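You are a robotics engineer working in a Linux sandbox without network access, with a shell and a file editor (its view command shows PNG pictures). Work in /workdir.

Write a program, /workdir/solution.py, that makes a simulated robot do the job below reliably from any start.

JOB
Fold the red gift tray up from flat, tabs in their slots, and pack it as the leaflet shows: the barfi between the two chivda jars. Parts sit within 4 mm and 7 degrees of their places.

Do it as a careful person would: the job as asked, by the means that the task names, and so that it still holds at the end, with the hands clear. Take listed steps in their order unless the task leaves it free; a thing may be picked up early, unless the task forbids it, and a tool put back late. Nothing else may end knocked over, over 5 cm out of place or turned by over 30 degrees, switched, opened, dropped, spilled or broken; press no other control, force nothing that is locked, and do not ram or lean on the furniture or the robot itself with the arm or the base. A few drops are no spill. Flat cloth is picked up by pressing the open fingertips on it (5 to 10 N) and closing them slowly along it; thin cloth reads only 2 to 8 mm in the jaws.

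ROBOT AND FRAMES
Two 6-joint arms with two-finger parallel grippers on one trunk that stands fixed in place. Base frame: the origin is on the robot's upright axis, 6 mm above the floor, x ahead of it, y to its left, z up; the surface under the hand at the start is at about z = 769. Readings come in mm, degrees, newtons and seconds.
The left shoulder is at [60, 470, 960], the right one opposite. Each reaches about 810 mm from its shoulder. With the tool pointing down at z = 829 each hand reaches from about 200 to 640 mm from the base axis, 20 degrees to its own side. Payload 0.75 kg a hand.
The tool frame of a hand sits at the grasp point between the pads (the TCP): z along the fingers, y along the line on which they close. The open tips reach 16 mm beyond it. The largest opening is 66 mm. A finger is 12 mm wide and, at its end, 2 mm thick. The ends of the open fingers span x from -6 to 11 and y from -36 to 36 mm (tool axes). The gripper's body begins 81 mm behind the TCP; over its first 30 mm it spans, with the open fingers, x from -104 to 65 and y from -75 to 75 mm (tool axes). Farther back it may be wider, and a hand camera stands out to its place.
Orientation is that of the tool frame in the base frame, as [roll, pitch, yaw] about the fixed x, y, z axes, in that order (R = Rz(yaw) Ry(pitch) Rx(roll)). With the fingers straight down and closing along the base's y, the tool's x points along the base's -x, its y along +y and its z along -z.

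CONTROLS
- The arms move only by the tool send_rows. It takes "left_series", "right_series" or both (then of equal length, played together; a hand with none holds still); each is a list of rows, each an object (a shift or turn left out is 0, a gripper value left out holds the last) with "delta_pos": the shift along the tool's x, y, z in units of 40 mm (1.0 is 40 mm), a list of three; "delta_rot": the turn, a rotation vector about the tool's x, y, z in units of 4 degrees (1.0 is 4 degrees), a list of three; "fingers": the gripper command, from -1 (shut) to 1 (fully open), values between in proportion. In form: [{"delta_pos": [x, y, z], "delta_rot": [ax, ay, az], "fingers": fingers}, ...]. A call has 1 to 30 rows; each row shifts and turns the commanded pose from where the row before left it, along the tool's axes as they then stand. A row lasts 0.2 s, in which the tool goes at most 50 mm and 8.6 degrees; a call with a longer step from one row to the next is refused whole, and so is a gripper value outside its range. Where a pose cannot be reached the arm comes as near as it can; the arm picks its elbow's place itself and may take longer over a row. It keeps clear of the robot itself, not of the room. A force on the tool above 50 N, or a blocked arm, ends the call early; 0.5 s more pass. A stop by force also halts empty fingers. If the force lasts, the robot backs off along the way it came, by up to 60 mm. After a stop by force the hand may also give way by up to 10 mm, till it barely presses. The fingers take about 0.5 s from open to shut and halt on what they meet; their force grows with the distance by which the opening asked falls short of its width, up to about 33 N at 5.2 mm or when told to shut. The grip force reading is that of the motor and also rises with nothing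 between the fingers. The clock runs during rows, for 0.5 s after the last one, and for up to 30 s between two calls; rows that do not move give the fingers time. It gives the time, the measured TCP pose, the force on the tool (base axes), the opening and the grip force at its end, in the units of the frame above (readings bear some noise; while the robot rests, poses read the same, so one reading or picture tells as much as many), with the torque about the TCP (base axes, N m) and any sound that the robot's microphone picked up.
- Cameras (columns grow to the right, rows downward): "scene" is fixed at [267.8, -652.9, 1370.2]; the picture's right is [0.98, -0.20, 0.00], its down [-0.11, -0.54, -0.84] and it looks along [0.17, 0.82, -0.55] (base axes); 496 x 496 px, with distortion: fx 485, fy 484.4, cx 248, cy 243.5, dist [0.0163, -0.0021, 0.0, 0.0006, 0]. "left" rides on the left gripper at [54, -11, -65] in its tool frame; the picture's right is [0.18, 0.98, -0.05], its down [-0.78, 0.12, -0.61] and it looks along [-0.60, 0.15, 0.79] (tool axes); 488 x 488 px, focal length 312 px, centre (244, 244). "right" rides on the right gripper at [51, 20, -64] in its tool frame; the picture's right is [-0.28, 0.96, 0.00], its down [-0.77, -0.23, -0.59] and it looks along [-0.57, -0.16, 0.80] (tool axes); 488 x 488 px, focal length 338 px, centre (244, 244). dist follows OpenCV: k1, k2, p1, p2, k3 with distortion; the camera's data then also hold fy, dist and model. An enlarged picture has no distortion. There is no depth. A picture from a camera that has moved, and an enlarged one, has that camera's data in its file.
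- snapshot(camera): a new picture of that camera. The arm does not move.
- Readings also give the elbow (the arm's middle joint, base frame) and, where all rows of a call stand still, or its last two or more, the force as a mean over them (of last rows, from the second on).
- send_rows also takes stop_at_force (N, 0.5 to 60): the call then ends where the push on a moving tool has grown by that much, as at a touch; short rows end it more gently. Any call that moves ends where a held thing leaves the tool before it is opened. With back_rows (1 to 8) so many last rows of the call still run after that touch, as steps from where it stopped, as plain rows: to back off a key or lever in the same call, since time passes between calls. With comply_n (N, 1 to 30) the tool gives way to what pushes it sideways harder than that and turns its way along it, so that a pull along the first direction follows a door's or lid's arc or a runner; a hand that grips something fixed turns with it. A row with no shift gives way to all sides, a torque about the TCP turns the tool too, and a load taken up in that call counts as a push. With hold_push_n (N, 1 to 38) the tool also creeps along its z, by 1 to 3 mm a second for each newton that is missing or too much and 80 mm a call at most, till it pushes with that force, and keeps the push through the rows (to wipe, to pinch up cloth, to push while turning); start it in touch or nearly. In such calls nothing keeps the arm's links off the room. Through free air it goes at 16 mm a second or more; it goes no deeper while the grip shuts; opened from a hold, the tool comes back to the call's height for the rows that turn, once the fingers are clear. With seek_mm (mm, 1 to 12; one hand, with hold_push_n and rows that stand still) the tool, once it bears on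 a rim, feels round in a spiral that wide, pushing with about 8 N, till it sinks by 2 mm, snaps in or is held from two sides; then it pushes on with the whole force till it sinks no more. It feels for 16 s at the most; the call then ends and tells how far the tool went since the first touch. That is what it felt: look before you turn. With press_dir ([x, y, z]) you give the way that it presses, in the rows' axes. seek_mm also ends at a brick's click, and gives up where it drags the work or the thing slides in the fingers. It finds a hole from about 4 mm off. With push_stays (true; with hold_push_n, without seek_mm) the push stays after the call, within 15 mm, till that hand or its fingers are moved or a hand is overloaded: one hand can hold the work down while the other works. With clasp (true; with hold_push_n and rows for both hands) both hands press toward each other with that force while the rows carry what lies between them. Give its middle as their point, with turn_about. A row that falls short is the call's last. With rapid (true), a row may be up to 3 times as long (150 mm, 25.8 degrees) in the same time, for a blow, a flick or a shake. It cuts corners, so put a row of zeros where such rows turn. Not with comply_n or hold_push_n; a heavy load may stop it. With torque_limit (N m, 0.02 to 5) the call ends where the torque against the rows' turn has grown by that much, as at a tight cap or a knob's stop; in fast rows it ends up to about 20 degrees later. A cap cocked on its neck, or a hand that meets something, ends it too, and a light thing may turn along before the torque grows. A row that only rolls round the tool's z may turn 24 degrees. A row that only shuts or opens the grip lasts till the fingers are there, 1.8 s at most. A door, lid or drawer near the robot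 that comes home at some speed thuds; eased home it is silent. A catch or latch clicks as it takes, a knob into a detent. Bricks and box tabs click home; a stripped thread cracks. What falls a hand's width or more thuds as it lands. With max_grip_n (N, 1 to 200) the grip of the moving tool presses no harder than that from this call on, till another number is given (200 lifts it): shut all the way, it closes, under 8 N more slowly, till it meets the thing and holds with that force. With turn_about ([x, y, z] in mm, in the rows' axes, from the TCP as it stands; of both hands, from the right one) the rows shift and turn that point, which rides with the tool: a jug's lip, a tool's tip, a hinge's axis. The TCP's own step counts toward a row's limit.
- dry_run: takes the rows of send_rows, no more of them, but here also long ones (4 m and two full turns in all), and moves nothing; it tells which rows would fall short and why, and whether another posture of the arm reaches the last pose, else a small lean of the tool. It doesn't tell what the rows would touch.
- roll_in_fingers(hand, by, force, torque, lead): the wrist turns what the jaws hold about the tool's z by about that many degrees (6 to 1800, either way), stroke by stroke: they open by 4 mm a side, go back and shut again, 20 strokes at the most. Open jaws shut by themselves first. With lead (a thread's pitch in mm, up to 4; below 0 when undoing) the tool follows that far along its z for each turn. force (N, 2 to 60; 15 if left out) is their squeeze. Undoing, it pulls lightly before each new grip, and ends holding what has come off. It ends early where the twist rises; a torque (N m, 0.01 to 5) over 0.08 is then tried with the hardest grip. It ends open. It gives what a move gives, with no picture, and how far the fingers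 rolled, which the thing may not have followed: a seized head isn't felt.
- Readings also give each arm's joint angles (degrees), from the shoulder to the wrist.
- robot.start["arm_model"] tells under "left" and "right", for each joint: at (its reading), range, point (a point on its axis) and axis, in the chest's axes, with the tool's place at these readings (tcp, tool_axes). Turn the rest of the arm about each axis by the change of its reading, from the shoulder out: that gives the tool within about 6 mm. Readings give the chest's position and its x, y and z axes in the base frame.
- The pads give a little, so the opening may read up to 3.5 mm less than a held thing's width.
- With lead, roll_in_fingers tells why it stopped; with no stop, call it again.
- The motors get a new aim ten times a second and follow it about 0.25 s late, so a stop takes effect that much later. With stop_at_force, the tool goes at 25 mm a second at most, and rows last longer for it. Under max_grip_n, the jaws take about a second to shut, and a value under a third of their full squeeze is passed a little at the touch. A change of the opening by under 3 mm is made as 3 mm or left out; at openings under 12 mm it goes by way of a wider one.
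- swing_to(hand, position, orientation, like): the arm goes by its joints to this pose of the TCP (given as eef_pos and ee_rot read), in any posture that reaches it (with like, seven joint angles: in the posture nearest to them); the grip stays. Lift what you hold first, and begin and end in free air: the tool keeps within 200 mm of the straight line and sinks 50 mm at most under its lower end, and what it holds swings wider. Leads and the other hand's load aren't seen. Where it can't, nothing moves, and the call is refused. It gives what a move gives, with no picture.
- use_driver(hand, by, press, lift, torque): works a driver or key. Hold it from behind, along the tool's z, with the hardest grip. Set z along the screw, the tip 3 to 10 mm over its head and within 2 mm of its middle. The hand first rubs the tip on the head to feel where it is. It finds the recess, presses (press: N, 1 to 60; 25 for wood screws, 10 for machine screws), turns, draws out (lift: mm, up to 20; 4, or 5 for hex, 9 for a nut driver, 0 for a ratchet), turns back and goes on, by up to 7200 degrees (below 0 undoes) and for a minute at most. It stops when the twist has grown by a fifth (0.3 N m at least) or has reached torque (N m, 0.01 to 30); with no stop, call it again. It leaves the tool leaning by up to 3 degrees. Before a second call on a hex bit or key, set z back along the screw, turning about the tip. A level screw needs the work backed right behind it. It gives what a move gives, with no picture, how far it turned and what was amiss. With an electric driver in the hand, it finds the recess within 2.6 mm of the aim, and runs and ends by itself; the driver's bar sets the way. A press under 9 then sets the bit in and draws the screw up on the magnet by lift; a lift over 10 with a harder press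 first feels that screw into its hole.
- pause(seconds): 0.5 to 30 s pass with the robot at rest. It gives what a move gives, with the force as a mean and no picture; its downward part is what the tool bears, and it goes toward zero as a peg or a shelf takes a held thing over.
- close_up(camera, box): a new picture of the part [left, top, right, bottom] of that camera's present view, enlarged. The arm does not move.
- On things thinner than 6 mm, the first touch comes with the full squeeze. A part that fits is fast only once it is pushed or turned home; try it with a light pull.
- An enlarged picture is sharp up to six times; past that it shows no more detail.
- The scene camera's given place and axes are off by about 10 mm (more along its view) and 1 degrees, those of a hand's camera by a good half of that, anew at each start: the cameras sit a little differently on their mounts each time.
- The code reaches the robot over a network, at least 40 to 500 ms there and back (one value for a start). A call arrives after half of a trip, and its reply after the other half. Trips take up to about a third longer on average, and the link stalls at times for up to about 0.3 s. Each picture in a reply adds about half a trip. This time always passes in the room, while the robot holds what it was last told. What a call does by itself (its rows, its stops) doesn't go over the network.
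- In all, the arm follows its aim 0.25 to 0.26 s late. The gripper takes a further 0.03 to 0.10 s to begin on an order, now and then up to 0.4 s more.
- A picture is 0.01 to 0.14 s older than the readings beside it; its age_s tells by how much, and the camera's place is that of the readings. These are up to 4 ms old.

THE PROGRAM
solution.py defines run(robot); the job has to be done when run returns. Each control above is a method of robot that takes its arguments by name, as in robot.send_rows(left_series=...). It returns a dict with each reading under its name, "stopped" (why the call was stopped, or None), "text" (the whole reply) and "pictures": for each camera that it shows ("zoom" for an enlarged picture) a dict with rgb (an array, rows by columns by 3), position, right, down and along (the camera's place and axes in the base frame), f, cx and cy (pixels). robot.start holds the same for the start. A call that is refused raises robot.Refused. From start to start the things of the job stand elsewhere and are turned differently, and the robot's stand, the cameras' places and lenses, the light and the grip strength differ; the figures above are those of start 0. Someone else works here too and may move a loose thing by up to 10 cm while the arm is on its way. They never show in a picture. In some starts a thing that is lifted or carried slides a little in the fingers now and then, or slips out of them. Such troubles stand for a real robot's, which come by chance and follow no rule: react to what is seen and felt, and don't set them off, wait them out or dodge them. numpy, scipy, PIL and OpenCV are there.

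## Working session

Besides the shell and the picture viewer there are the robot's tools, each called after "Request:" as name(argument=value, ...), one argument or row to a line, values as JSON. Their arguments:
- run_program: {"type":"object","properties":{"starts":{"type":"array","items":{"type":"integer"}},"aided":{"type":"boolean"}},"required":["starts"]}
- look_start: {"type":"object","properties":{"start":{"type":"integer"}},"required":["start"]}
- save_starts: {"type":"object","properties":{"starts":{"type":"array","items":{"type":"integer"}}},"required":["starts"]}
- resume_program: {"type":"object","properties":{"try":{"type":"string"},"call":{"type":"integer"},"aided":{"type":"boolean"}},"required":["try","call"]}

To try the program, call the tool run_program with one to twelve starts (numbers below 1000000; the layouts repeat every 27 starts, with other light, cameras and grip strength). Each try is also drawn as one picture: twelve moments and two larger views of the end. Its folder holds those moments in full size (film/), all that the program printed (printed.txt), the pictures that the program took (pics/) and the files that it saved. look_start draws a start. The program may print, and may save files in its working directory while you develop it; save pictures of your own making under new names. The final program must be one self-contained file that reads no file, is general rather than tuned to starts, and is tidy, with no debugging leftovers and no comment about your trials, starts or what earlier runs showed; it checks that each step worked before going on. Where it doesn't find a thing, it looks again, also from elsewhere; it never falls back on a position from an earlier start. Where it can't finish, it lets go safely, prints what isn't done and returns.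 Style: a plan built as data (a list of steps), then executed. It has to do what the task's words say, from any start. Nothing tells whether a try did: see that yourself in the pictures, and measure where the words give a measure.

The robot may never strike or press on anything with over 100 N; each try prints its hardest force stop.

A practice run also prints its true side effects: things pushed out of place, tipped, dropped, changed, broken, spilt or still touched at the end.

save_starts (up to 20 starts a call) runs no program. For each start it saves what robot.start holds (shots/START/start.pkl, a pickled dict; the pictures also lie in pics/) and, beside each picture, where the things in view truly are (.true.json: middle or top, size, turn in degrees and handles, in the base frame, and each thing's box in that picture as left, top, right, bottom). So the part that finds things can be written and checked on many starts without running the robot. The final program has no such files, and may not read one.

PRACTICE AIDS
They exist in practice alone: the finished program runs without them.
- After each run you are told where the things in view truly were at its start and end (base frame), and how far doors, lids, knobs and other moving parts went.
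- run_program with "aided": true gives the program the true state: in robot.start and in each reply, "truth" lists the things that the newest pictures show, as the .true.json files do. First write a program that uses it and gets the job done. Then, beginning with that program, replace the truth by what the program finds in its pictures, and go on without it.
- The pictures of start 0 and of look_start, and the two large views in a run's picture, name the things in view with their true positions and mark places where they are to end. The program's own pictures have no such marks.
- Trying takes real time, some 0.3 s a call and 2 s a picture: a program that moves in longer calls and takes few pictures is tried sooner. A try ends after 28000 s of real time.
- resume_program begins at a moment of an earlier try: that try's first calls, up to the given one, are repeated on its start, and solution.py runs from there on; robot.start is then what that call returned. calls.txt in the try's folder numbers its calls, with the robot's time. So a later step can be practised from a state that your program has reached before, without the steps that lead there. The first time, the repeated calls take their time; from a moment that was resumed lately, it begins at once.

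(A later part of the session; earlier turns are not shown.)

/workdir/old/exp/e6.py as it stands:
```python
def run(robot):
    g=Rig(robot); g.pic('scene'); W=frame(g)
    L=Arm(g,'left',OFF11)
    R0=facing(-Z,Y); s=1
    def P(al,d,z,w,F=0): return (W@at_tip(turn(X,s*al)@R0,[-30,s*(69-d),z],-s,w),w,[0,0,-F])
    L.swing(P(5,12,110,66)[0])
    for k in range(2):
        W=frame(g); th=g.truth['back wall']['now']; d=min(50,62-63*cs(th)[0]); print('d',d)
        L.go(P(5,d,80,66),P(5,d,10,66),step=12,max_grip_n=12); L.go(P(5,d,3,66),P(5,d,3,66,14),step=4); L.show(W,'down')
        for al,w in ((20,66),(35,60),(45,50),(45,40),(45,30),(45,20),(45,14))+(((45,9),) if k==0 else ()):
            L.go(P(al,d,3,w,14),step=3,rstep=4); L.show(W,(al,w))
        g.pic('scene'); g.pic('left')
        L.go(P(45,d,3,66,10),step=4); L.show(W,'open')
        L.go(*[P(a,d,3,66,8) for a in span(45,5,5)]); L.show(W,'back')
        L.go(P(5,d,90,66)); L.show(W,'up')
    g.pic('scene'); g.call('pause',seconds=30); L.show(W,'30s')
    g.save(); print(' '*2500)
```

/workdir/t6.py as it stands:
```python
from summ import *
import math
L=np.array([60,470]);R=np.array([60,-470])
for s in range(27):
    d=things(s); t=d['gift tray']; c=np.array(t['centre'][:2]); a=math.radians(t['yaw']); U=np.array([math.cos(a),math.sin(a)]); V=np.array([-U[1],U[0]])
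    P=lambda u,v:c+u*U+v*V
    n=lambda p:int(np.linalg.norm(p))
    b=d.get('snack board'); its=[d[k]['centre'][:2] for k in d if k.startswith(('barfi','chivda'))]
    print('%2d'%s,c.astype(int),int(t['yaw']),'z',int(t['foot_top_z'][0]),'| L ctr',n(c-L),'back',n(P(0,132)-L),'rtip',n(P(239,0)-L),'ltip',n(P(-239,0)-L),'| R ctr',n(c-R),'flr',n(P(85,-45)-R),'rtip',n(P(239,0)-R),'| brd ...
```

```bash
cd /workdir && cat src/dev.py exp/e6.py exp/e7.py res.py mk.sh p.sh ed.py v3.py lib.py
```

```text
# ---- development harness
import pickle
np.set_printoptions(suppress=True,linewidth=200,precision=2)
LOG=[]; TRUTH={}; CELL=[]
def _note(r):
    if 'truth' in r and any(t['name']=='chivda jar' for t in r['truth']): TRUTH['jars']={'all':[t for t in r['truth'] if t['name']=='chivda jar']}
    for t in r.get('truth',[]): TRUTH[t['name'].replace('gift tray ','')]=t
_call=Link.call
def _logged(s,control,**kw):
    r=_call(s,control,**kw); _note(r); s.n=getattr(s,'n',0)+1
    if r.get('stopped'): print('  STOPPED',r['stopped'])
    if r.get('heard'): print('  HEARD',r['heard'])
    if control in('snapshot','close_up'):
        p=list(r['pictures'].values())[0]
        LOG.append(dict(n=s.n,cam=kw['camera'],pic={k:v for k,v in p.items() if k!='rgb'},last={k:v for k,v in s.last.items() if k not in('pictures','text','truth')},truth=dict(TRUTH),state=state(CELL[0]) if CELL else None))
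    return r
Link.call=_logged
def state(c):
    d={k:v for k,v in c.__dict__.items() if k not in('link','left','right','scene_picture','tray','map')}
    d['tray']=c.tray and (c.tray.place,c.tray.angles)
    for a in (c.left,c.right): d[a.hand]={k:v for k,v in a.__dict__.items() if k not in('link','chain')}; d[a.hand]['chain']=dict(a.chain.__dict__)
    return pickle.dumps(d)
def finish():
    pickle.dump(LOG,open('log.pkl','wb')); pickle.dump(CELL[0].scene_picture,open('scene.pkl','wb')); pickle.dump({k:v for k,v in CELL[0].map.__dict__.items() if k!='grid'},open('map.pkl','wb')); print(' '*2500)

NAMES=['front wall','back wall','left front ear','left back ear','right front ear','right back ear']+[a+b for a in('left ','right ') for b in('outer wall','wall top','inner wall')]
def true_tray(truth,like):
    t=truth['gift tray']; T=Tray(level(*t['centre'][:2],t['centre'][2]-1.5,t['yaw']+180),[truth.get(n,{}).get('now',0) for n in NAMES])
    return T if T.place[:3,0]@like.place[:3,0]>0 else T.reversed()
def I(a): return ' '.join('%d'%round(x) for x in a)
def F1(a): return ' '.join('%.1f'%x for x in a)
def tell(c,tag=''):
    s='#%d t%.0f %s at %s | %s | ex %.2f'%(c.link.n,c.link.last['time_s'],tag,I([*c.tray.place[:2,3],heading(c.tray.place[:3,0])]),I(c.tray.angles),getattr(c,'explained',0))
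    if 'gift tray' in TRUTH:
        T=true_tray(TRUTH,c.tray)
        if not hasattr(c,'W'): c.W=c.tray.place@inv(T.place)
        D=inv(c.W@T.place)@c.tray.place; s+=' || err %s | %s'%(F1([*D[:3,3],heading(D[:3,0])]),I(T.angles))
    print(s)
def show(c,a,tag=''):
    W=inv(c.tray.place)
    print('   #%d'%c.link.n,a.hand[0],tag,'tips',F1(apply(W,a.tip(-1))),'/',F1(apply(W,a.tip(1))),'err',F1(W[:3,:3]@(a.now()-a.aim)[:3,3]),'F',I(W[:3,:3]@a.reading('force')),'w',a.opening(),a.reading('finger_force'))
_look=look
def look(c,a,*o,**k):
    try: _look(c,a,*o,**k)
    finally: tell(c,('glance ' if k else 'look ')+a.hand[0])
_go=Arm.go; VERB=[1]
def _shown(a,*p,**k):
    try: return _go(a,*p,**k)
    finally:
        import sys
        f=sys._getframe(1)
        if VERB[0]: show(CELL[0],a,f.f_code.co_name)
Arm.go=_shown
RESUME=None
def begin(robot):
    if not RESUME:
        c=Cell(robot); CELL.append(c); return c
    import base64,zlib
    st,last,truth,n,sp,m=pickle.loads(zlib.decompress(base64.b85decode(RESUME))); TRUTH.update(truth)
    d=pickle.loads(st); c=Cell.__new__(Cell); c.link=Link(robot); c.link.last=last; c.link.n=n
    for h in SIDE:
        a=Arm.__new__(Arm); a.__dict__.update(d.pop(h)); ch=Chain.__new__(Chain); ch.__dict__.update(a.chain); a.chain=ch; a.link=c.link; setattr(c,h,a)
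    c.__dict__.update(d); c.tray=Tray(*c.tray); c.scene_picture=sp; c.map=TableMap(); c.map.edges,c.map.looks=m['edges'],m['looks']; c.map.finish(m['blank']); CELL.append(c); return c
def run(robot):
    c=begin(robot)
    try: trial(c)
    except Exception as e:
        import traceback; print("FAIL",repr(e),[(f.name,f.lineno) for f in traceback.extract_tb(e.__traceback__)][1:])
    finish()
def start_up(c):
    if RESUME: return
    find_blank(c)
    for a in (c.left,c.right):
        calibrate(c,a); print(a.hand,F1(a.errors),c.residual)
    c.map.finish(c.tray.place); tell(c,'cal')

PEEK=[1]
def peek(c):
    if PEEK[0]: c.scene_view(apply(c.tray.place,[(200,80,0),(200,-80,130),(0,80,130),(0,-80,0)]))
    if PEEK[0] and TRUTH: T=true_tray(TRUTH,c.tray); print('   #%d peek'%c.link.n,I(T.angles),F1((inv(c.tray.place)@c.W@T.place)[:3,3]))
def walls(c):
    for side,goal in ((-1,52),(1,76),(-1,76)):
        for k in range(7):
            if c.tray.angles[WALLS[side]]>goal: break
            if not suits_walls(c,c.tray,0.975): print('DRAG'); drag(c,suits_walls); continue
            pinch_up(c,WALLS[side],*wall_pinch(c.tray,side))
def end(c):
    VERB[0]=1
    for k in range(6):
        if not suits_end(c,c.tray,0.975): print('SLIDE'); slide(c,suits_end)
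        elif c.tray.angles[7:9].sum()<14: VERB[0]=0; pinch_up(c,8,61,INNER_CREASE,min(40,50-c.tray.angles[8])); VERB[0]=1
        else: break
    hold_down(c)
    for side in (1,-1): fold_ear(c,side)
    roll_end(c); let_up(c); survey(c)
def trial(c):
    start_up(c); VERB[0]=0
    walls(c); end(c)
    c.tray=c.tray.reversed(); end(c)
def trial(c):
    survey(c); hold_down(c)
    for side in (1,-1): fold_ear(c,side)
    roll_end(c); let_up(c); survey(c)
"""res.py RUN START N EXP : build solution.py that resumes at picture call N"""
from lib import *
import base64,zlib,json
run,st,n=map(int,sys.argv[1:4]); l=entry(run,st,n); d=glob.glob(f'runs/{run:03d}_start{st}')[0]
sp=pickle.load(open(d+'/scene.pkl','rb')) if os.path.exists(d+'/scene.pkl') else pickle.load(open(f'shots/{st}/start.pkl','rb'))['pictures']['scene']
sp=dict(sp,rgb=sp['rgb']*0); m=pickle.load(open(d+'/map.pkl','rb'))
blob=base64.b85encode(zlib.compress(pickle.dumps((l['state'],l['last'],l['truth'],n,sp,{k:m[k] for k in('edges','looks','blank')})))).decode()
os.system('sh mk.sh '+sys.argv[4]); open('solution.py','a').write('\nRESUME=%r\n'%blob); print(d.split('/')[-1],n,len(blob))
cd /workdir; cat src/[a-z]_*.py src/dev.py exp/$1.py > solution.py
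# p.sh RUN START [grep-v pattern]
sed 's/  */ /g' /workdir/runs/$(printf %03d $1)_start$2/printed.txt | grep -v "${3:-zzzz}" | grep -v '^ *$' | cut -c1-175
def sub(f,a,b):
    f='/workdir/src/'+f+'.py'; s=open(f).read(); assert s.count(a)==1,(f,s.count(a),a); open(f,'w').write(s.replace(a,b))
def between(f,a,b,new):
    """replace from a up to (not including) b; b=None: to the end"""
    f='/workdir/src/'+f+'.py'; s=open(f).read(); i=s.index(a); j=s.index(b,i+1) if b else len(s); open(f,'w').write(s[:i]+new+s[j:])
"""v3.py run start n n ... : raw pictures (fK = film frame K)"""
from lib import *
r,s=map(int,sys.argv[1:3]); L={l['n']:l for l in load(r,s)}; F=sorted(glob.glob(f'runs/{r:03d}_start{s}/film/*'))
ns=sys.argv[3:] or [str(n) for n in L]
ims=[cv2.resize(cv2.imread(F[int(n[1:])] if n[0]=='f' else L[int(n)]['file']),(488,488)) for n in ns]
sheet(ims,min(len(ims),3 if len(ims)<7 else 4 if len(ims)<13 else 5),400 if len(ims)<7 else 320 if len(ims)<13 else 270); print(ns)
for n in ns:
    if n[0]!='f' and 'gift tray' in L[int(n)]['truth']: l=L[int(n)]; t=true_tray(l['truth'],cell_of(l).tray); print(n,I(t.angles),t.place[:3,3])
import glob,pickle,time,os,sys
for f in sorted(glob.glob('/workdir/src/[a-z]_*.py')): exec(compile(open(f).read(),f,'exec'))
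np.set_printoptions(suppress=True,linewidth=200,precision=2)
from summ import things
class Fake:
    def __init__(s,n): s.start=pickle.load(open(f'/workdir/shots/{n}/start.pkl','rb'))
def overlay(v,solids=(),k=1):
    im=cv2.resize(v.rgb[...,::-1].copy(),None,fx=k,fy=k,interpolation=cv2.INTER_CUBIC); fr=cv2.resize(v.free,None,fx=k,fy=k)
    im[fr==0]=im[fr==0]*0.7+(70,0,0)
    if len(solids):
        for o in v.outlines(solids): cv2.polylines(im,[np.int32(((o+.5)*k-.5)*16)],True,(0,255,255),1,cv2.LINE_AA,4)
        for p,e in zip(v.border,v.misses(solids)): cv2.circle(im,tuple(np.int32((p+.5)*k)),1,(0,255,0) if abs(e)<2 else (255,0,255),-1)
    return im
def sheet(ims,cols,size=400,name='/workdir/pics/m1.png'):
    ims=[cv2.resize(i,(size,size*i.shape[0]//i.shape[1]),interpolation=cv2.INTER_AREA) for i in ims]; ims+=[ims[0]*0]*(-len(ims)%cols)
    cv2.imwrite(name,np.vstack([np.hstack(ims[i:i+cols]) for i in range(0,len(ims),cols)]))
class Obj: pass
def load(run,start=None):
    d=glob.glob(f'/workdir/runs/{run:03d}_start{"*" if start is None else start}')[0]
    log=pickle.load(open(d+'/log.pkl','rb')); fs=sorted((f for f in glob.glob(d+'/pics/*.png') if '/000_' not in f),key=lambda f:int(f.split('/')[-1].split('_')[0]))
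    for l,f in zip(log,fs[-len(log):]): l['file']=f
    return log
def cell_of(l,st=None):
    d=pickle.loads((st or l)['state']); c=Cell.__new__(Cell); c.link=Obj(); c.link.last=l['last']
    for h in SIDE:
        a=Arm.__new__(Arm); a.__dict__.update(d.pop(h)); ch=Chain.__new__(Chain); ch.__dict__.update(a.chain); a.chain=ch; a.link=c.link; setattr(c,h,a)
    c.__dict__.update(d); c.tray=c.tray and Tray(*c.tray); return c
def view_of(l,c=None):
    c=c or cell_of(l); c.link.last=l['last']; p=dict(l['pic'],rgb=cv2.imread(l['file'])[...,::-1].copy())
    if l['cam']=='scene': return View(p,c.scene_fix@camera_pose(p),c.balls())
    c.link.call=lambda *a,**k:{'pictures':{l['cam']:p}}
    return c.hand_view(getattr(c,l['cam']))
NAMES=['front wall','back wall','left front ear','left back ear','right front ear','right back ear']+[a+b for a in('left ','right ') for b in('outer wall','wall top','inner wall')]
def true_tray(truth,like):
    t=truth['gift tray']; T=Tray(level(*t['centre'][:2],t['centre'][2]-1.5,t['yaw']+180),[truth.get(n,{}).get('now',0) for n in NAMES])
    return T if T.place[:3,0]@like.place[:3,0]>0 else T.reversed()
def I(a): return ' '.join('%d'%round(x) for x in a)
def F1(a): return ' '.join('%.1f'%x for x in a)
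def entry(run,start,n): return next(l for l in load(run,start) if l['n']==n)
```

View /workdir/start0/pics/000_scene.png

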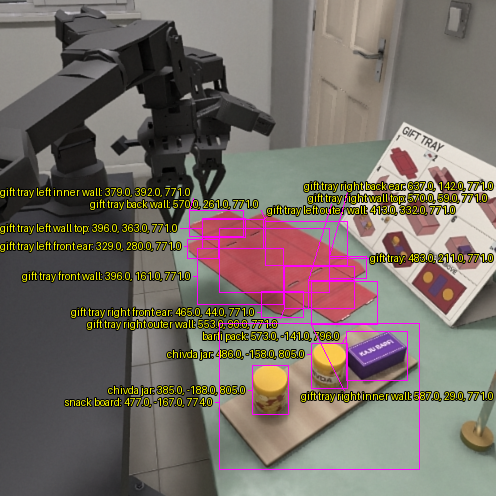

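```bash
cd /workdir && sed -i 's/sum()<14/sum()<11/' exp/e6.py && sh mk.sh e6 && python3 t6.py; cat summ.py; ls shots | tr '\n' ' '
```

```text
 0 [483 211] -60 z 769 | L ctr 495 back 570 rtip 715 ltip 307 | R ctr 801 flr 723 rtip 720 | brd ([477, -167], -65) R [609, 430, 528] L [797, 733, 758]
 1 [449 283] -101 z 781 | L ctr 431 back 560 rtip 543 ltip 437 | R ctr 847 flr 753 rtip 621 | brd ([446, -80], -87) R [632, 514, 556] L [714, 614, 664]
 2 [487  83] -110 z 808 | L ctr 576 back 700 rtip 702 ltip 534 | R ctr 698 flr 604 rtip 476 | brd ([562, -249], -99) R [633, 463, 538] L [939, 813, 859]
 3 [374 204] -81 z 728 | L ctr 411 back 507 rtip 612 ltip 278 | R ctr 743 flr 647 rtip 561 | brd ([395, -151], -95) R [543, 420, 450] L [763, 663, 717]
 4 [508 225] -105 z 783 | L ctr 510 back 639 rtip 612 ltip 510 | R ctr 826 flr 732 rtip 603 | brd ([481, -121], -94) R [611, 487, 527] L [795, 674, 741]
 5 [470 201] -126 z 739 | L ctr 490 back 622 rtip 535 ltip 555 | R ctr 786 flr 707 rtip 548 | brd ([468, -204], -86) R [565, 394, 475] L [798, 760, 796]
 6 [396 333] -86 z 750 | L ctr 362 back 484 rtip 515 ltip 335 | R ctr 870 flr 774 rtip 665 | brd ([471, -65], -57) R [672, 472, 553] L [662, 674, 667]
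 7 [423 322] -89 z 776 | L ctr 392 back 515 rtip 533 ltip 370 | R ctr 871 flr 775 rtip 663 | brd ([518, -19], -98) R [684, 604, 627] L [759, 604, 667]
 8 [477 176] -90 z 799 | L ctr 510 back 622 rtip 676 ltip 420 | R ctr 768 flr 673 rtip 582 | brd None R [664, 504, 583] L [967, 803, 912]
 9 [536 257] -90 z 790 | L ctr 521 back 644 rtip 656 ltip 476 | R ctr 868 flr 773 rtip 681 | brd ([476, -141], -74) R [623, 464, 543] L [774, 707, 747]
10 [350 280] -85 z 735 | L ctr 346 back 457 rtip 529 ltip 273 | R ctr 804 flr 707 rtip 598 | brd ([385, -134], -92) R [538, 426, 455] L [729, 648, 698]
11 [406 153] -93 z 752 | L ctr 469 back 577 rtip 648 ltip 366 | R ctr 712 flr 616 rtip 508 | brd ([441, -240], -86) R [545, 400, 451] L [838, 744, 793]
12 [523 208] -72 z 792 | L ctr 531 back 628 rtip 726 ltip 390 | R ctr 821 flr 734 rtip 700 | brd ([558, -133], -89) R [701, 534, 601] L [840, 709, 795]
13 [478 247] -103 z 731 | L ctr 473 back 602 rtip 583 ltip 471 | R ctr 829 flr 735 rtip 605 | brd ([397, -136], -92) R [542, 438, 463] L [724, 631, 691]
14 [508 221] -77 z 773 | L ctr 512 back 616 rtip 695 ltip 394 | R ctr 823 flr 732 rtip 679 | brd ([547, -138], -109) R [645, 520, 578] L [877, 720, 805]
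15 [485 193] -86 z 755 | L ctr 507 back 617 rtip 678 ltip 410 | R ctr 787 flr 692 rtip 612 | brd ([451, -160], -76) R [621, 423, 513] L [773, 756, 744]
16 [325 264] -87 z 730 | L ctr 335 back 443 rtip 524 ltip 254 | R ctr 780 flr 684 rtip 567 | brd ([443, -111], -85) R [592, 469, 531] L [752, 654, 686]
17 [482 194] -91 z 752 | L ctr 504 back 619 rtip 663 ltip 427 | R ctr 786 flr 690 rtip 596 | brd ([470, -195], -80) R [583, 402, 489] L [812, 739, 759]
18 [434 182] -93 z 743 | L ctr 472 back 585 rtip 638 ltip 389 | R ctr 751 flr 655 rtip 549 | brd ([365, -170], -76) R [504, 355, 450] L [727, 674, 697]
19 [464 315] -53 z 799 | L ctr 432 back 514 rtip 647 ltip 262 | R ctr 882 flr 807 rtip 808 | brd None R [638, 426, 555] L [763, 694, 731]
20 [437 271] -61 z 775 | L ctr 426 back 510 rtip 639 ltip 261 | R ctr 831 flr 747 rtip 725 | brd ([443, -166], -98) R [557, 421, 475] L [823, 678, 772]
21 [555 262] -92 z 794 | L ctr 536 back 661 rtip 660 ltip 504 | R ctr 883 flr 787 rtip 692 | brd ([529, -108], -92) R [653, 529, 601] L [815, 690, 724]
22 [453  68] -87 z 780 | L ctr 562 back 656 rtip 758 ltip 414 | R ctr 666 flr 572 rtip 504 | brd None R [542, 368, 472] L [947, 867, 914]
23 [421 216] -71 z 731 | L ctr 441 back 529 rtip 650 ltip 284 | R ctr 775 flr 684 rtip 635 | brd ([448, -150], -74) R [601, 434, 506] L [767, 716, 713]
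24 [484 192] -89 z 743 | L ctr 507 back 620 rtip 671 ltip 421 | R ctr 786 flr 690 rtip 601 | brd ([448, -141], -98) R [595, 446, 532] L [788, 653, 708]
25 [400 222] -74 z 718 | L ctr 420 back 512 rtip 626 ltip 274 | R ctr 771 flr 678 rtip 615 | brd ([440, -182], -80) R [547, 411, 486] L [771, 743, 765]
26 [456 303] -71 z 766 | L ctr 429 back 535 rtip 615 ltip 323 | R ctr 868 flr 777 rtip 723 | brd ([470, -97], -105) R [611, 519, 534] L [771, 634, 695]
import json,sys,glob,numpy as np
def things(s):
    d={}
    for c in ['scene','left','right']:
        for t in json.load(open(f'shots/{s}/pics/000_{c}.true.json'))['things']:
            k=t['name']
            if k=='chivda jar': k+=str(t['centre'][0])
            d[k]=t
    return d
if __name__=='__main__':
  for s in sorted(int(x.split('/')[1]) for x in glob.glob('shots/*')):
    d=things(s)
    print('==',s)
    for k,t in d.items():
        if 'size' in t: print('  ',k,t.get('centre'),t['size'],t['yaw'],t['foot_top_z'])
0 1 10 11 12 13 14 15 16 17 18 19 2 20 21 22 23 24 25 26 27 28 3 4 5 54 55 6 7 8 9 
```

Request:
run_program(
  starts=[0,5,16,9],
  aided=true,
)

```text
start 0: the program ran to its end; ended at 375 s after 203 calls; force stops 1, the hardest at 55 N; side effects: gift right side is still touched; gift left side is still touched; gift left inner is still touched; picture: runs/057_start0/film.png
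truly, at the start (base frame, mm): gift tray middle [483.0, 211.0, 771.0], turned -60.0 degrees; barfi pack middle [573.0, -141.0, 796.0], turned 17.0 degrees; chivda jar middle [385.0, -188.0, 805.0], turned 149.0 degrees; chivda jar middle [486.0, -158.0, 805.0], turned -61.0 degrees; gift tray front wall middle [396.0, 161.0, 771.0], turned to 0.0 degrees (shut 90.0, open 0.0); gift tray right front ear middle [465.0, 44.0, 771.0], turned to 0.0 degrees (shut 90.0, open 0.0); gift tray left front ear middle [329.0, 280.0, 771.0], turned to 0.0 degrees (shut 90.0, open 0.0); gift tray right outer wall middle [553.0, 90.0, 771.0], turned to 0.0 degrees (shut 90.0, open 0.0); gift tray left outer wall middle [413.0, 332.0, 771.0], turned to 0.0 degrees (shut 90.0, open 0.0); gift tray right wall top middle [570.0, 59.0, 771.0], turned to 0.0 degrees (shut 90.0, open 0.0); gift tray left wall top middle [396.0, 363.0, 771.0], turned to 0.0 degrees (shut 90.0, open 0.0); gift tray right inner wall middle [587.0, 29.0, 771.0], turned to 0.0 degrees (shut 90.0, open 0.0); gift tray back wall middle [570.0, 261.0, 771.0], turned to 0.0 degrees (shut 90.0, open 0.0); gift tray left inner wall middle [379.0, 392.0, 771.0], turned to 0.0 degrees (shut 90.0, open 0.0); snack board middle [477.0, -167.0, 774.0], turned -65.0 degrees; gift tray right back ear middle [637.0, 142.0, 771.0], turned to 0.0 degrees (shut 90.0, open 0.0)
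truly, at the end (base frame, mm): gift tray middle [443.0, 199.0, 771.0], turned -89.0 degrees; barfi pack middle [573.0, -141.0, 796.0], turned 17.0 degrees; chivda jar middle [385.0, -188.0, 805.0], turned 149.0 degrees; chivda jar middle [486.0, -158.0, 805.0], turned -61.0 degrees; gift tray left wall top middle [441.0, 304.0, 837.0], turned to 6.2 degrees (shut 90.0, open 0.0); gift tray right outer wall middle [445.0, 59.0, 771.0], turned to -0.0 degrees (shut 90.0, open 0.0); gift tray left inner wall middle [442.0, 272.0, 836.0], turned to 88.4 degrees (shut 90.0, open 0.0); gift tray left outer wall middle [441.0, 306.0, 802.0], turned to 92.6 degrees (shut 90.0, open 0.0); gift tray right wall top middle [446.0, 24.0, 771.0], turned to 0.1 degrees (shut 90.0, open 0.0); gift tray left back ear middle [490.0, 300.0, 809.0], turned to 97.7 degrees (shut 90.0, open 0.0); gift tray left front ear middle [393.0, 298.0, 808.0], turned to 99.0 degrees (shut 90.0, open 0.0); gift tray right back ear middle [525.0, 64.0, 799.0], turned to -3.5 degrees (shut 90.0, open 0.0); gift tray right front ear middle [364.0, 62.0, 799.0], turned to -6.5 degrees (shut 90.0, open 0.0); gift tray right inner wall middle [446.0, -10.0, 771.0], turned to -0.0 degrees (shut 90.0, open 0.0); gift tray back wall middle [522.0, 200.0, 801.0], turned to 71.8 degrees (shut 90.0, open 0.0); gift tray front wall middle [365.0, 198.0, 801.0], turned to 74.1 degrees (shut 90.0, open 0.0)
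truly, parts that move: gift tray front wall turns from 90 (shut) to 0 (open) degrees: 0 at the start, 0 to 145.1 on the way, 74.1 at the end; gift tray right front ear turns from 90 (shut) to 0 (open) degrees: 0 at the start, -22.6 to 0 on the way, -6.5 at the end; gift tray left front ear turns from 90 (shut) to 0 (open) degrees: 0 at the start, -22.6 to 133.3 on the way, 99 at the end; gift tray right outer wall turns from 90 (shut) to 0 (open) degrees: 0 at the start, 0 to 1.6 on the way, -0 at the end; gift tray left outer wall turns from 90 (shut) to 0 (open) degrees: 0 at the start, -0.1 to 94.1 on the way, 92.6 at the end; gift tray right wall top turns from 90 (shut) to 0 (open) degrees: 0 at the start, 0 to 0.1 on the way, 0.1 at the end; gift tray left wall top turns from 90 (shut) to 0 (open) degrees: 0 at the start, -0.5 to 15.6 on the way, 6.2 at the end; gift tray right inner wall turns from 90 (shut) to 0 (open) degrees: 0 at the start, 0 to 0 on the way, -0 at the end

start 5: the program ran to its end; ended at 459 s after 202 calls; force stops 1, the hardest at 57 N; side effects: gift right side is still touched; gift left side is still touched; gift left inner is still touched; picture: runs/057_start5/film.png
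truly, at the start (base frame, mm): gift tray middle [470.0, 201.0, 740.0], turned -126.0 degrees; barfi pack middle [539.0, -169.0, 765.0], turned -174.0 degrees; chivda jar middle [369.0, -225.0, 775.0], turned -156.0 degrees; chivda jar middle [463.0, -217.0, 775.0], turned -34.0 degrees; gift tray right outer wall middle [388.0, 88.0, 740.0], turned to 0.0 degrees (shut 90.0, open 0.0); gift tray right wall top middle [368.0, 59.0, 740.0], turned to 0.0 degrees (shut 90.0, open 0.0); snack board middle [468.0, -204.0, 744.0], turned -86.0 degrees; gift tray right front ear middle [310.0, 149.0, 740.0], turned to 0.0 degrees (shut 90.0, open 0.0); gift tray right inner wall middle [348.0, 31.0, 740.0], turned to 0.0 degrees (shut 90.0, open 0.0); gift tray right back ear middle [471.0, 33.0, 740.0], turned to 0.0 degrees (shut 90.0, open 0.0); gift tray front wall middle [388.0, 260.0, 740.0], turned to 0.0 degrees (shut 90.0, open 0.0); gift tray back wall middle [552.0, 143.0, 740.0], turned to 0.0 degrees (shut 90.0, open 0.0); gift tray left outer wall middle [552.0, 315.0, 740.0], turned to 0.0 degrees (shut 90.0, open 0.0); gift tray left front ear middle [469.0, 370.0, 740.0], turned to 0.0 degrees (shut 90.0, open 0.0); gift tray left back ear middle [630.0, 254.0, 740.0], turned to 0.0 degrees (shut 90.0, open 0.0); gift tray left wall top middle [572.0, 343.0, 740.0], turned to 0.0 degrees (shut 90.0, open 0.0)
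truly, at the end (base frame, mm): gift tray middle [400.0, 269.0, 740.0], turned -110.0 degrees; barfi pack middle [539.0, -169.0, 765.0], turned -174.0 degrees; chivda jar middle [463.0, -217.0, 775.0], turned -34.0 degrees; gift tray left inner wall middle [428.0, 345.0, 791.0], turned to 106.6 degrees (shut 90.0, open 0.0); gift tray left wall top middle [437.0, 370.0, 807.0], turned to 21.1 degrees (shut 90.0, open 0.0); gift tray right outer wall middle [351.0, 138.0, 740.0], turned to 0.0 degrees (shut 90.0, open 0.0); gift tray left outer wall middle [437.0, 371.0, 772.0], turned to 89.6 degrees (shut 90.0, open 0.0); gift tray right wall top middle [339.0, 105.0, 740.0], turned to 0.1 degrees (shut 90.0, open 0.0); gift tray left back ear middle [479.0, 352.0, 777.0], turned to 89.9 degrees (shut 90.0, open 0.0); gift tray left front ear middle [394.0, 383.0, 777.0], turned to 89.7 degrees (shut 90.0, open 0.0); gift tray right front ear middle [281.0, 168.0, 770.0], turned to -0.8 degrees (shut 90.0, open 0.0); gift tray right back ear middle [427.0, 114.0, 769.0], turned to -6.5 degrees (shut 90.0, open 0.0); gift tray right inner wall middle [327.0, 73.0, 741.0], turned to 0.0 degrees (shut 90.0, open 0.0); gift tray back wall middle [471.0, 243.0, 771.0], turned to 77.6 degrees (shut 90.0, open 0.0); gift tray front wall middle [328.0, 295.0, 771.0], turned to 76.8 degrees (shut 90.0, open 0.0); gift tray leaflet middle [772.0, 275.0, 871.0], turned -104.0 degrees
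truly, parts that move: gift tray right outer wall turns from 90 (shut) to 0 (open) degrees: 0 at the start, -1.2 to 1 on the way, 0 at the end; gift tray right wall top turns from 90 (shut) to 0 (open) degrees: 0 at the start, 0 to 0.1 on the way, 0.1 at the end; gift tray right front ear turns from 90 (shut) to 0 (open) degrees: 0 at the start, -4.8 to 0.1 on the way, -0.8 at the end; gift tray right inner wall turns from 90 (shut) to 0 (open) degrees: 0 at the start, 0 to 0.1 on the way, 0 at the end; gift tray right back ear turns from 90 (shut) to 0 (open) degrees: 0 at the start, -20.5 to 0.1 on the way, -6.5 at the end; gift tray front wall turns from 90 (shut) to 0 (open) degrees: 0 at the start, 0 to 136.7 on the way, 76.8 at the end; gift tray back wall turns from 90 (shut) to 0 (open) degrees: 0 at the start, 0 to 146.1 on the way, 77.6 at the end; gift tray left outer wall turns from 90 (shut) to 0 (open) degrees: 0 at the start, -0.1 to 91 on the way, 89.6 at the end

start 16: the program ran to its end; ended at 62 s after 43 calls; force stops 1, the hardest at 53 N; side effects: gift is still touched; picture: runs/057_start16/film.png
truly, at the start (base frame, mm): gift tray middle [325.0, 264.0, 731.0], turned -87.0 degrees; barfi pack middle [534.0, -114.0, 755.0], turned -124.0 degrees; chivda jar middle [362.0, -111.0, 765.0], turned 133.0 degrees; chivda jar middle [442.0, -100.0, 765.0], turned 131.0 degrees; gift tray right outer wall middle [333.0, 125.0, 731.0], turned to 0.0 degrees (shut 90.0, open 0.0); gift tray right wall top middle [335.0, 90.0, 731.0], turned to 0.0 degrees (shut 90.0, open 0.0); snack board middle [443.0, -111.0, 735.0], turned -85.0 degrees; gift tray right front ear middle [234.0, 123.0, 731.0], turned to 0.0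 degrees (shut 90.0, open 0.0); gift tray right inner wall middle [337.0, 55.0, 731.0], turned to 0.0 degrees (shut 90.0, open 0.0); gift tray right back ear middle [432.0, 134.0, 731.0], turned to 0.0 degrees (shut 90.0, open 0.0); gift tray front wall middle [224.0, 258.0, 731.0], turned to 0.0 degrees (shut 90.0, open 0.0); gift tray back wall middle [425.0, 270.0, 731.0], turned to 0.0 degrees (shut 90.0, open 0.0); gift tray left outer wall middle [317.0, 404.0, 731.0], turned to 0.0 degrees (shut 90.0, open 0.0); gift tray left front ear middle [218.0, 394.0, 731.0], turned to 0.0 degrees (shut 90.0, open 0.0); gift tray left back ear middle [416.0, 406.0, 731.0], turned to 0.0 degrees (shut 90.0, open 0.0); gift tray left wall top middle [315.0, 439.0, 731.0], turned to 0.0 degrees (shut 90.0, open 0.0)
truly, at the end (base frame, mm): gift tray middle [330.0, 264.0, 731.0], turned -87.0 degrees; barfi pack middle [534.0, -114.0, 755.0], turned -124.0 degrees; chivda jar middle [362.0, -111.0, 765.0], turned 133.0 degrees; chivda jar middle [442.0, -100.0, 765.0], turned 131.0 degrees; gift tray front wall middle [229.0, 258.0, 731.0], turned to 0.1 degrees (shut 90.0, open 0.0); gift tray left outer wall middle [322.0, 404.0, 731.0], turned to 0.0 degrees (shut 90.0, open 0.0); gift tray back wall middle [430.0, 270.0, 731.0], turned to 0.1 degrees (shut 90.0, open 0.0); gift tray left front ear middle [223.0, 394.0, 731.0], turned to 0.1 degrees (shut 90.0, open 0.0); gift tray left wall top middle [320.0, 439.0, 731.0], turned to 0.0 degrees (shut 90.0, open 0.0); gift tray left back ear middle [421.0, 406.0, 731.0], turned to 0.0 degrees (shut 90.0, open 0.0); gift tray left inner wall middle [318.0, 473.0, 731.0], turned to 0.0 degrees (shut 90.0, open 0.0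); gift tray right outer wall middle [338.0, 124.0, 731.0], turned to 0.1 degrees (shut 90.0, open 0.0); gift tray right front ear middle [239.0, 123.0, 731.0], turned to 0.0 degrees (shut 90.0, open 0.0); gift tray right back ear middle [437.0, 134.0, 731.0], turned to 0.1 degrees (shut 90.0, open 0.0); gift tray right wall top middle [340.0, 89.0, 731.0], turned to 0.0 degrees (shut 90.0, open 0.0); gift tray right inner wall middle [342.0, 55.0, 731.0], turned to -0.0 degrees (shut 90.0, open 0.0)
truly, parts that move: gift tray right outer wall turns from 90 (shut) to 0 (open) degrees: 0 at the start, 0 to 0.1 on the way, 0.1 at the end; gift tray right wall top turns from 90 (shut) to 0 (open) degrees: 0 at the start, 0 to 0 on the way, 0 at the end; gift tray right front ear turns from 90 (shut) to 0 (open) degrees: 0 at the start, 0 to 0 on the way, 0 at the end; gift tray right inner wall turns from 90 (shut) to 0 (open) degrees: 0 at the start, 0 to 0 on the way, -0 at the end; gift tray right back ear turns from 90 (shut) to 0 (open) degrees: 0 at the start, 0 to 0.1 on the way, 0.1 at the end; gift tray front wall turns from 90 (shut) to 0 (open) degrees: 0 at the start, 0 to 0.1 on the way, 0.1 at the end; gift tray back wall turns from 90 (shut) to 0 (open) degrees: 0 at the start, 0 to 0.1 on the way, 0.1 at the end; gift tray left outer wall turns from 90 (shut) to 0 (open) degrees: 0 at the start, 0 to 0 on the way, 0 at the end

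start 9: the program ran to its end; ended at 362 s after 193 calls; force stops 1, the hardest at 58 N; side effects: gift right side is still touched; gift left side is still touched; gift left inner is still touched; picture: runs/057_start9/film.png
truly, at the start (base frame, mm): gift tray middle [536.0, 257.0, 791.0], turned -90.0 degrees; barfi pack middle [571.0, -112.0, 816.0], turned 95.0 degrees; chivda jar middle [398.0, -152.0, 826.0], turned 54.0 degrees; chivda jar middle [492.0, -140.0, 826.0], turned -45.0 degrees; gift tray right front ear middle [436.0, 122.0, 791.0], turned to 0.0 degrees (shut 90.0, open 0.0); snack board middle [476.0, -141.0, 795.0], turned -74.0 degrees; gift tray front wall middle [435.0, 258.0, 791.0], turned to 0.0 degrees (shut 90.0, open 0.0); gift tray right outer wall middle [535.0, 117.0, 791.0], turned to 0.0 degrees (shut 90.0, open 0.0); gift tray right wall top middle [535.0, 83.0, 791.0], turned to 0.0 degrees (shut 90.0, open 0.0); gift tray right inner wall middle [535.0, 48.0, 791.0], turned to 0.0 degrees (shut 90.0, open 0.0); gift tray left front ear middle [437.0, 394.0, 791.0], turned to 0.0 degrees (shut 90.0, open 0.0); gift tray right back ear middle [635.0, 121.0, 791.0], turned to 0.0 degrees (shut 90.0, open 0.0); gift tray back wall middle [636.0, 257.0, 791.0], turned to 0.0 degrees (shut 90.0, open 0.0); gift tray left outer wall middle [536.0, 397.0, 791.0], turned to 0.0 degrees (shut 90.0, open 0.0); gift tray left wall top middle [536.0, 432.0, 791.0], turned to 0.0 degrees (shut 90.0, open 0.0); kitchen roll middle [710.0, -314.0, 905.0], turned -81.0 degrees
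truly, at the end (base frame, mm): gift tray middle [450.0, 223.0, 791.0], turned -89.0 degrees; barfi pack middle [571.0, -112.0, 816.0], turned 95.0 degrees; chivda jar middle [398.0, -152.0, 826.0], turned 54.0 degrees; chivda jar middle [492.0, -140.0, 826.0], turned -45.0 degrees; gift tray left wall top middle [449.0, 331.0, 858.0], turned to 10.9 degrees (shut 90.0, open 0.0); gift tray left inner wall middle [449.0, 302.0, 848.0], turned to 104.1 degrees (shut 90.0, open 0.0); gift tray right outer wall middle [451.0, 83.0, 791.0], turned to 0.1 degrees (shut 90.0, open 0.0); gift tray left outer wall middle [449.0, 332.0, 823.0], turned to 89.7 degrees (shut 90.0, open 0.0); gift tray right wall top middle [451.0, 49.0, 791.0], turned to 0.1 degrees (shut 90.0, open 0.0); gift tray left back ear middle [495.0, 329.0, 829.0], turned to 89.6 degrees (shut 90.0, open 0.0); gift tray left front ear middle [402.0, 328.0, 829.0], turned to 89.5 degrees (shut 90.0, open 0.0); gift tray right back ear middle [528.0, 88.0, 821.0], turned to 0.5 degrees (shut 90.0, open 0.0); gift tray right front ear middle [369.0, 87.0, 819.0], turned to -9.4 degrees (shut 90.0, open 0.0); gift tray right inner wall middle [452.0, 14.0, 791.0], turned to -0.0 degrees (shut 90.0, open 0.0); gift tray back wall middle [527.0, 224.0, 822.0], turned to 75.2 degrees (shut 90.0, open 0.0); gift tray front wall middle [372.0, 223.0, 822.0], turned to 74.8 degrees (shut 90.0, open 0.0)
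truly, parts that move: gift tray right front ear turns from 90 (shut) to 0 (open) degrees: 0 at the start, -26.9 to 0.2 on the way, -9.4 at the end; gift tray front wall turns from 90 (shut) to 0 (open) degrees: 0 at the start, 0 to 146.5 on the way, 74.8 at the end; gift tray right outer wall turns from 90 (shut) to 0 (open) degrees: 0 at the start, 0 to 0.3 on the way, 0.1 at the end; gift tray right wall top turns from 90 (shut) to 0 (open) degrees: 0 at the start, -0.1 to 0.1 on the way, 0.1 at the end; gift tray right inner wall turns from 90 (shut) to 0 (open) degrees: 0 at the start, -0.1 to 0 on the way, -0 at the end; gift tray left front ear turns from 90 (shut) to 0 (open) degrees: 0 at the start, -26.9 to 133.3 on the way, 89.5 at the end; gift tray right back ear turns from 90 (shut) to 0 (open) degrees: 0 at the start, -11.4 to 0.5 on the way, 0.5 at the end; gift tray back wall turns from 90 (shut) to 0 (open) degrees: 0 at the start, 0 to 142.7 on the way, 75.2 at the end
```

```bash
cd /workdir && for s in 0 5 9; do echo == $s; sh p.sh 57 $s 'glance\|fold_ear\|slide\|rise\| grip ' | tail -22; done; echo == 16; sh p.sh 57 16
```

```text
== 0
#104 t172 look l at 480 209 121 | 36 60 1 0 0 0 -1 0 1 -1 0 3 | ex 0.99 || err 0.8 0.1 0.0 0.2 | 37 60 1 1 0 0 0 0 0 0 0 0
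#115 t194 look l at 481 209 121 | 57 60 1 0 -1 0 -1 0 1 -1 0 3 | ex 0.99 || err 0.2 0.2 0.0 0.2 | 58 60 1 1 0 0 0 0 0 0 0 0
 STOPPED stopped in row 16 (left hand): the held thing left the tool; the commanded pose is now the measured one
#126 t217 look l at 487 215 121 | 75 58 -2 0 -3 1 1 0 1 -1 0 3 | ex 0.99 || err 0.4 0.3 0.0 0.2 | 75 60 -2 1 -2 0 0 0 0 0 0 0
#138 t241 look l at 490 217 121 | 81 59 -7 0 -8 0 0 0 2 -1 0 3 | ex 0.98 || err 0.6 0.6 0.0 0.0 | 80 60 -6 1 -6 0 0 0 0 0 0 0
#150 t265 look l at 486 216 121 | 73 76 -7 -4 -7 -4 0 0 2 -2 0 3 | ex 0.99 || err 0.9 0.4 0.0 0.1 | 72 77 -6 -4 -6 -4 0 0 0 0 0 0
SLIDE
#171 t304 look l at 436 198 91 | 81 76 -7 -4 -8 -4 -1 0 17 -1 0 3 | ex 0.98 || err 0.7 -0.2 0.0 0.5 | 80 76 -6 -4 -6 -4 0 0 12 0 0 0
 #173 r hold_down tips -123.4 -26.1 20.0 / -123.4 23.8 19.8 err -1.4 -1.0 -0.3 F -12 12 3 w 49.9 0.0
 #174 r hold_down tips -121.9 -25.6 7.4 / -121.8 24.1 7.4 err 0.1 -0.8 1.2 F -2 1 9 w 49.7 0.1
 #175 r hold_down tips -122.1 -25.8 7.2 / -122.0 23.8 7.0 err -0.0 -0.9 1.0 F 0 1 27 w 49.6 0.0
#185 t333 look l at 435 198 91 | 79 76 77 -4 -8 -3 -1 0 16 -1 0 3 | ex 0.98 || err 0.7 0.3 0.0 0.6 | 79 76 74 -4 -6 -4 0 0 12 0 0 0
#195 t354 look l at 436 198 91 | 79 74 76 75 -8 -3 -1 0 15 -1 0 3 | ex 0.98 || err 0.6 -0.8 0.0 -0.3 | 79 74 74 74 -6 -4 0 0 12 0 0 0
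 #197 l roll_end tips 254.5 2.1 12.9 / 254.5 2.1 12.9 err -0.5 2.1 -1.2 F -2 7 4 w 0.0 25.5
 #198 l roll_end tips 234.4 -1.2 2.3 / 234.4 -1.2 2.3 err 3.4 -1.1 -0.7 F 5 -6 -5 w 0.0 25.9
 #199 l roll_end tips 132.8 -2.5 110.4 / 164.4 -2.1 76.4 err 3.5 -2.2 0.7 F 3 -9 -4 w 46.4 0.1
 #200 peek 75 72 80 78 -6 -4 60 10 32 2 0 0 -0.7 0.8 3.0
 #201 l roll_end tips 66.2 -4.3 69.8 / 114.6 -4.7 36.2 err 4.3 -4.4 13.2 F 11 13 29 w 58.9 3.4
 #202 peek 74 71 104 102 -6 -4 94 16 74 0 0 0 -1.7 -0.2 0.0
 STOPPED stopped in row 5 (left hand): the force on the tool passed its limit at 55 N (the readings are from after the stop); the commanded pose is now the measured one
 #203 l roll_end tips 72.5 -5.9 70.0 / 105.0 -6.1 50.9 err 0.0 0.0 0.0 F 3 4 8 w 37.7 20.8
FAIL Trouble('the left hand was stopped: stopped in row 5 (left hand): the force on the tool passed its limit at 55 N (the readings are from after the stop); the commanded pos
== 5
#92 t193 look l at 410 287 47 | -5 75 2 -3 8 -5 1 0 1 5 0 -8 | ex 0.97 || err 0.8 0.8 0.0 -0.9 | 0 77 1 -3 0 -3 0 0 0 0 0 0
#103 t218 look l at 414 286 49 | 23 75 0 -3 7 -5 1 0 1 5 -1 -11 | ex 0.97 || err 0.9 0.8 0.0 -0.4 | 20 76 1 -3 0 -3 0 0 0 0 0 0
#114 t243 look l at 414 286 49 | 33 74 0 -4 6 -5 3 0 0 6 -1 -12 | ex 0.97 || err 0.8 1.7 0.0 -0.0 | 30 76 1 -3 0 -2 0 0 0 0 0 0
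#125 t271 look l at 415 283 49 | 44 73 1 -4 5 -5 4 0 0 7 -1 -13 | ex 0.98 || err -0.1 2.1 0.0 -0.1 | 41 76 1 -2 0 -2 0 0 0 0 0 0
#137 t303 look l at 420 280 49 | 79 60 -1 -4 1 -4 4 0 0 6 -1 -12 | ex 0.98 || err 0.3 1.7 0.0 0.1 | 76 64 -1 -2 -1 -2 0 0 0 0 0 0
#149 t334 look l at 415 282 49 | 70 81 -1 -8 2 -9 4 0 0 6 -1 -13 | ex 0.98 || err -0.7 1.4 0.0 -0.0 | 67 83 -1 -6 -1 -6 0 0 0 0 0 0
SLIDE
#170 t378 look l at 402 269 70 | 76 83 -1 -7 0 -7 -2 0 16 0 0 0 | ex 0.97 || err 0.0 -0.4 0.0 -0.2 | 76 82 -1 -6 -1 -6 0 0 12 0 0 0
 #172 r hold_down tips -122.2 -27.6 19.8 / -122.2 22.4 19.7 err -0.2 -2.6 -0.4 F -17 1 4 w 50.0 0.1
 #173 r hold_down tips -122.1 -25.4 7.3 / -122.0 24.4 7.3 err -0.0 -0.4 1.1 F 6 -1 6 w 49.8 0.1
 #174 r hold_down tips -122.2 -25.3 6.9 / -122.2 24.5 6.7 err -0.2 -0.3 0.7 F 17 -3 23 w 49.8 0.0
#184 t410 look l at 402 268 70 | 77 83 77 -7 0 -6 -2 0 16 0 0 0 | ex 0.94 || err -0.4 -1.1 0.0 -0.3 | 76 82 74 -6 -1 -6 0 0 12 0 0 0
#194 t432 look l at 402 267 70 | 77 83 76 76 0 -5 -1 0 16 0 0 0 | ex 0.95 || err 0.0 -1.3 0.0 -0.4 | 76 82 74 74 -1 -6 0 0 13 0 0 0
 #196 l roll_end tips 254.7 0.4 15.1 / 254.7 0.4 15.1 err -0.2 0.5 1.1 F -6 8 4 w 0.0 17.9
 #197 l roll_end tips 232.8 0.1 2.1 / 232.8 0.1 2.1 err 1.8 0.1 -0.8 F 9 -9 -6 w 0.0 17.6
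 #198 l roll_end tips 132.6 -0.1 109.7 / 164.0 0.0 75.9 err 3.2 0.0 0.0 F 8 -7 -4 w 46.2 0.1
 #199 peek 73 77 79 81 -1 -6 61 9 31 1 0 0 -0.1 1.3 2.0
 #200 l roll_end tips 65.9 -0.6 62.9 / 114.2 -1.1 30.8 err 3.6 -0.8 7.3 F 3 1 8 w 58.0 2.0
 #201 peek 73 77 92 93 -1 -6 91 10 92 0 0 0 -0.1 1.3 0.0
 STOPPED stopped in row 23 (left hand): the force on the tool passed its limit at 57 N (the readings are from after the stop); the commanded pose is now the measured one
 #202 l roll_end tips 73.3 -1.4 47.3 / 109.3 -1.6 46.2 err 0.0 0.0 0.0 F 1 4 3 w 36.0 22.6
FAIL Trouble('the left hand was stopped: stopped in row 23 (left hand): the force on the tool passed its limit at 57 N (the readings are from after the stop); the commanded po
== 9
#81 t131 look l at 455 220 90 | 0 52 0 1 0 0 -1 0 0 -1 0 3 | ex 0.99 || err 0.4 -1.2 0.0 -0.2 | 0 52 1 1 0 0 0 0 0 0 0 0
#93 t155 look l at 448 220 90 | 0 74 1 -1 0 -1 -1 0 0 -1 0 2 | ex 0.99 || err -0.0 -0.8 0.0 -0.1 | 0 74 1 -1 0 -1 0 0 0 0 0 0
#104 t176 look l at 451 219 90 | 20 73 1 -1 0 -1 -1 0 1 -1 0 2 | ex 0.99 || err 0.1 -1.5 0.0 -0.1 | 20 73 0 -1 0 -1 0 0 0 0 0 0
#115 t197 look l at 452 219 90 | 36 73 1 -1 0 -1 0 0 1 -1 0 1 | ex 0.99 || err -0.9 -1.0 0.0 -0.1 | 37 73 0 -1 0 -1 0 0 0 0 0 0
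#126 t220 look l at 452 219 90 | 59 73 1 -1 -1 -1 0 0 1 -1 0 2 | ex 0.99 || err -0.4 -1.3 0.0 -0.1 | 58 73 0 -1 0 -1 0 0 0 0 0 0
#138 t246 look l at 457 221 90 | 78 69 -10 -1 -10 -1 0 0 2 -1 0 2 | ex 0.98 || err -0.3 -0.5 0.0 -0.2 | 77 70 -10 -1 -10 -1 0 0 0 0 0 0
#150 t270 look l at 453 221 90 | 77 79 -10 0 -11 0 0 0 2 -1 0 2 | ex 0.98 || err 0.1 -1.2 0.0 -0.1 | 76 78 -10 0 -10 0 0 0 0 0 0 0
#161 t289 look l at 455 220 91 | 77 78 -10 0 -10 0 -1 0 18 -1 0 2 | ex 0.99 || err -0.2 -0.6 0.0 0.1 | 76 78 -10 0 -10 0 0 0 12 0 0 0
 #163 r hold_down tips -122.7 -26.3 19.2 / -122.9 23.6 19.2 err -0.8 -1.3 -1.7 F -14 14 2 w 49.9 0.1
 #164 r hold_down tips -121.4 -25.4 7.7 / -121.7 24.3 7.0 err 0.6 -0.5 0.5 F 2 -2 11 w 49.7 0.1
 #165 r hold_down tips -121.7 -24.5 8.8 / -122.7 24.8 6.9 err 0.2 0.5 1.2 F 20 -17 27 w 49.3 0.1
#175 t318 look l at 454 218 92 | 77 78 75 0 -11 0 -1 0 17 -1 0 2 | ex 0.97 || err -0.3 -1.7 0.0 0.3 | 77 78 74 0 -10 0 0 0 12 0 0 0
#185 t339 look l at 455 219 91 | 77 76 76 76 -11 0 -1 0 17 0 0 2 | ex 0.97 || err 0.0 -1.0 0.0 0.3 | 77 76 74 73 -10 0 0 0 12 0 0 0
 #187 l roll_end tips 255.3 1.0 14.4 / 255.3 1.0 14.4 err 0.4 1.0 0.3 F 2 -2 3 w 0.0 24.6
 #188 l roll_end tips 232.6 -0.5 1.7 / 232.6 -0.5 1.7 err 1.6 -0.5 -1.3 F 4 -7 -4 w 0.0 24.9
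 #189 l roll_end tips 131.9 -2.4 109.6 / 163.3 -2.1 76.0 err 2.5 -2.1 0.1 F 3 -9 -2 w 46.0 0.1
 #190 peek 74 74 79 79 -9 0 60 10 33 0 0 0 -1.0 1.1 1.0
 #191 l roll_end tips 65.4 -5.0 66.9 / 114.3 -5.3 33.2 err 3.7 -5.0 10.3 F 9 12 20 w 59.4 4.0
 #192 peek 73 74 99 100 -9 0 93 20 76 0 0 0 -1.0 0.1 0.0
 STOPPED stopped in row 13 (left hand): the force on the tool passed its limit at 58 N (the readings are from after the stop); the commanded pose is now the measured one
 #193 l roll_end tips 71.7 -8.7 58.7 / 105.8 -9.3 47.8 err 0.0 0.0 0.0 F 1 1 1 w 35.9 28.6
FAIL Trouble('the left hand was stopped: stopped in row 13 (left hand): the force on the tool passed its limit at 58 N (the readings are from after the stop); the commanded po
== 16
left 0.0 -0.1 0.1 1.3 -1.4 -0.2 -3.9 4.1 -0.4 0.1 0.1 0.1 -0.0 -0.0 -0.0 (np.float64(9.891309415585225), 8)
right -0.9 -0.1 -0.1 1.2 0.1 4.5 5.0 -3.2 0.5 0.1 0.3 0.3 -3.8 -0.6 -0.8 (np.float64(5.196136321837741), 4)
#38 t54 cal at 327 262 93 | 0 0 0 0 0 0 0 0 0 0 0 0 | ex 0.00 || err 0.0 0.0 0.0 0.0 | 0 0 0 0 0 0 0 0 0 0 0 0
DRAG
#40 t57 glance l at 327 262 93 | 0 0 0 0 0 0 0 0 0 0 0 0 | ex 0.96 || err -0.2 -0.1 0.0 -0.1 | 0 0 0 0 0 0 0 0 0 0 0 0
 STOPPED stopped in row 4 (left hand): the force on the tool passed its limit at 53 N (the readings are from after the stop); the commanded pose is now the measured one
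FAIL Trouble('the left hand was stopped: stopped in row 4 (left hand): the force on the tool passed its limit at 53 N (the readings are from after the stop); the commanded pos
```

```bash
cd /workdir && ls runs/057_start0; grep -rl "on the way" runs | head; ls runs | tr '\n' ' '; head -c 600 runs/057_start0/calls.txt; python3 -c "import mujoco" ; pip list 2>/dev/null | head -40
```

```text
calls.txt
film
film.png
log.pkl
map.pkl
pics
printed.txt
scene.pkl
solution.py
002_start8 005_start11 006_start11 007_start11 008_start11 009_start11 010_start11 011_start11 012_start11 013_start11 014_start11 015_start11 016_start11 017_start11 018_start11 019_start11 020_start11 021_start11 022_start11 023_start11 024_start11 025_start11 026_start11 027_start11 028_start11 029_start0 029_start19 029_start23 029_start7 030_start0 030_start3 030_start7 031_start3 032_start3 033_start0 033_start3 033_start7 034_start3 035_start3 036_start3 037_start0 037_start25 037_start3 038_start16 038_start2 038_start21 039_start21 040_start16 040_start2 041_start16 041_start2 042_start2 043_start2 044_start2 045_start2 046_start2 047_start2 048_start2 049_start2 050_start2 051_start2 052_start2 053_start2 054_start2 055_start2 056_start2 057_start0 057_start16 057_start5 057_start9 1 2.1 s swing_to
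2 3.9 s swing_to
3 4.0 s snapshot
4 4.2 s close_up
5 6.0 s swing_to
6 6.0 s snapshot
7 8.4 s swing_to
8 8.5 s snapshot
9 12.8 s swing_to
10 12.9 s snapshot
11 17.6 s swing_to
12 17.7 s snapshot
13 22.4 s swing_to
14 22.4 s snapshot
15 24.8 s swing_to
16 24.9 s snapshot
17 27.3 s swing_to
18 27.4 s snapshot
19 29.5 s swing_to
20 29.6 s snapshot
21 32.1 s swing_to
22 32.2 s snapshot
23 34.1 s swing_to
24 34.2 s snapshot
25 36.1 s swing_to
26 36.3 s snapshot
27 38.2 s swing_to
28 40.8 s swing_to
29 41.0 s snapshot
30 43.1 s swing_to
31 43.2 s snapshot
32 45.4 s swing_to
33 45.5 s
```

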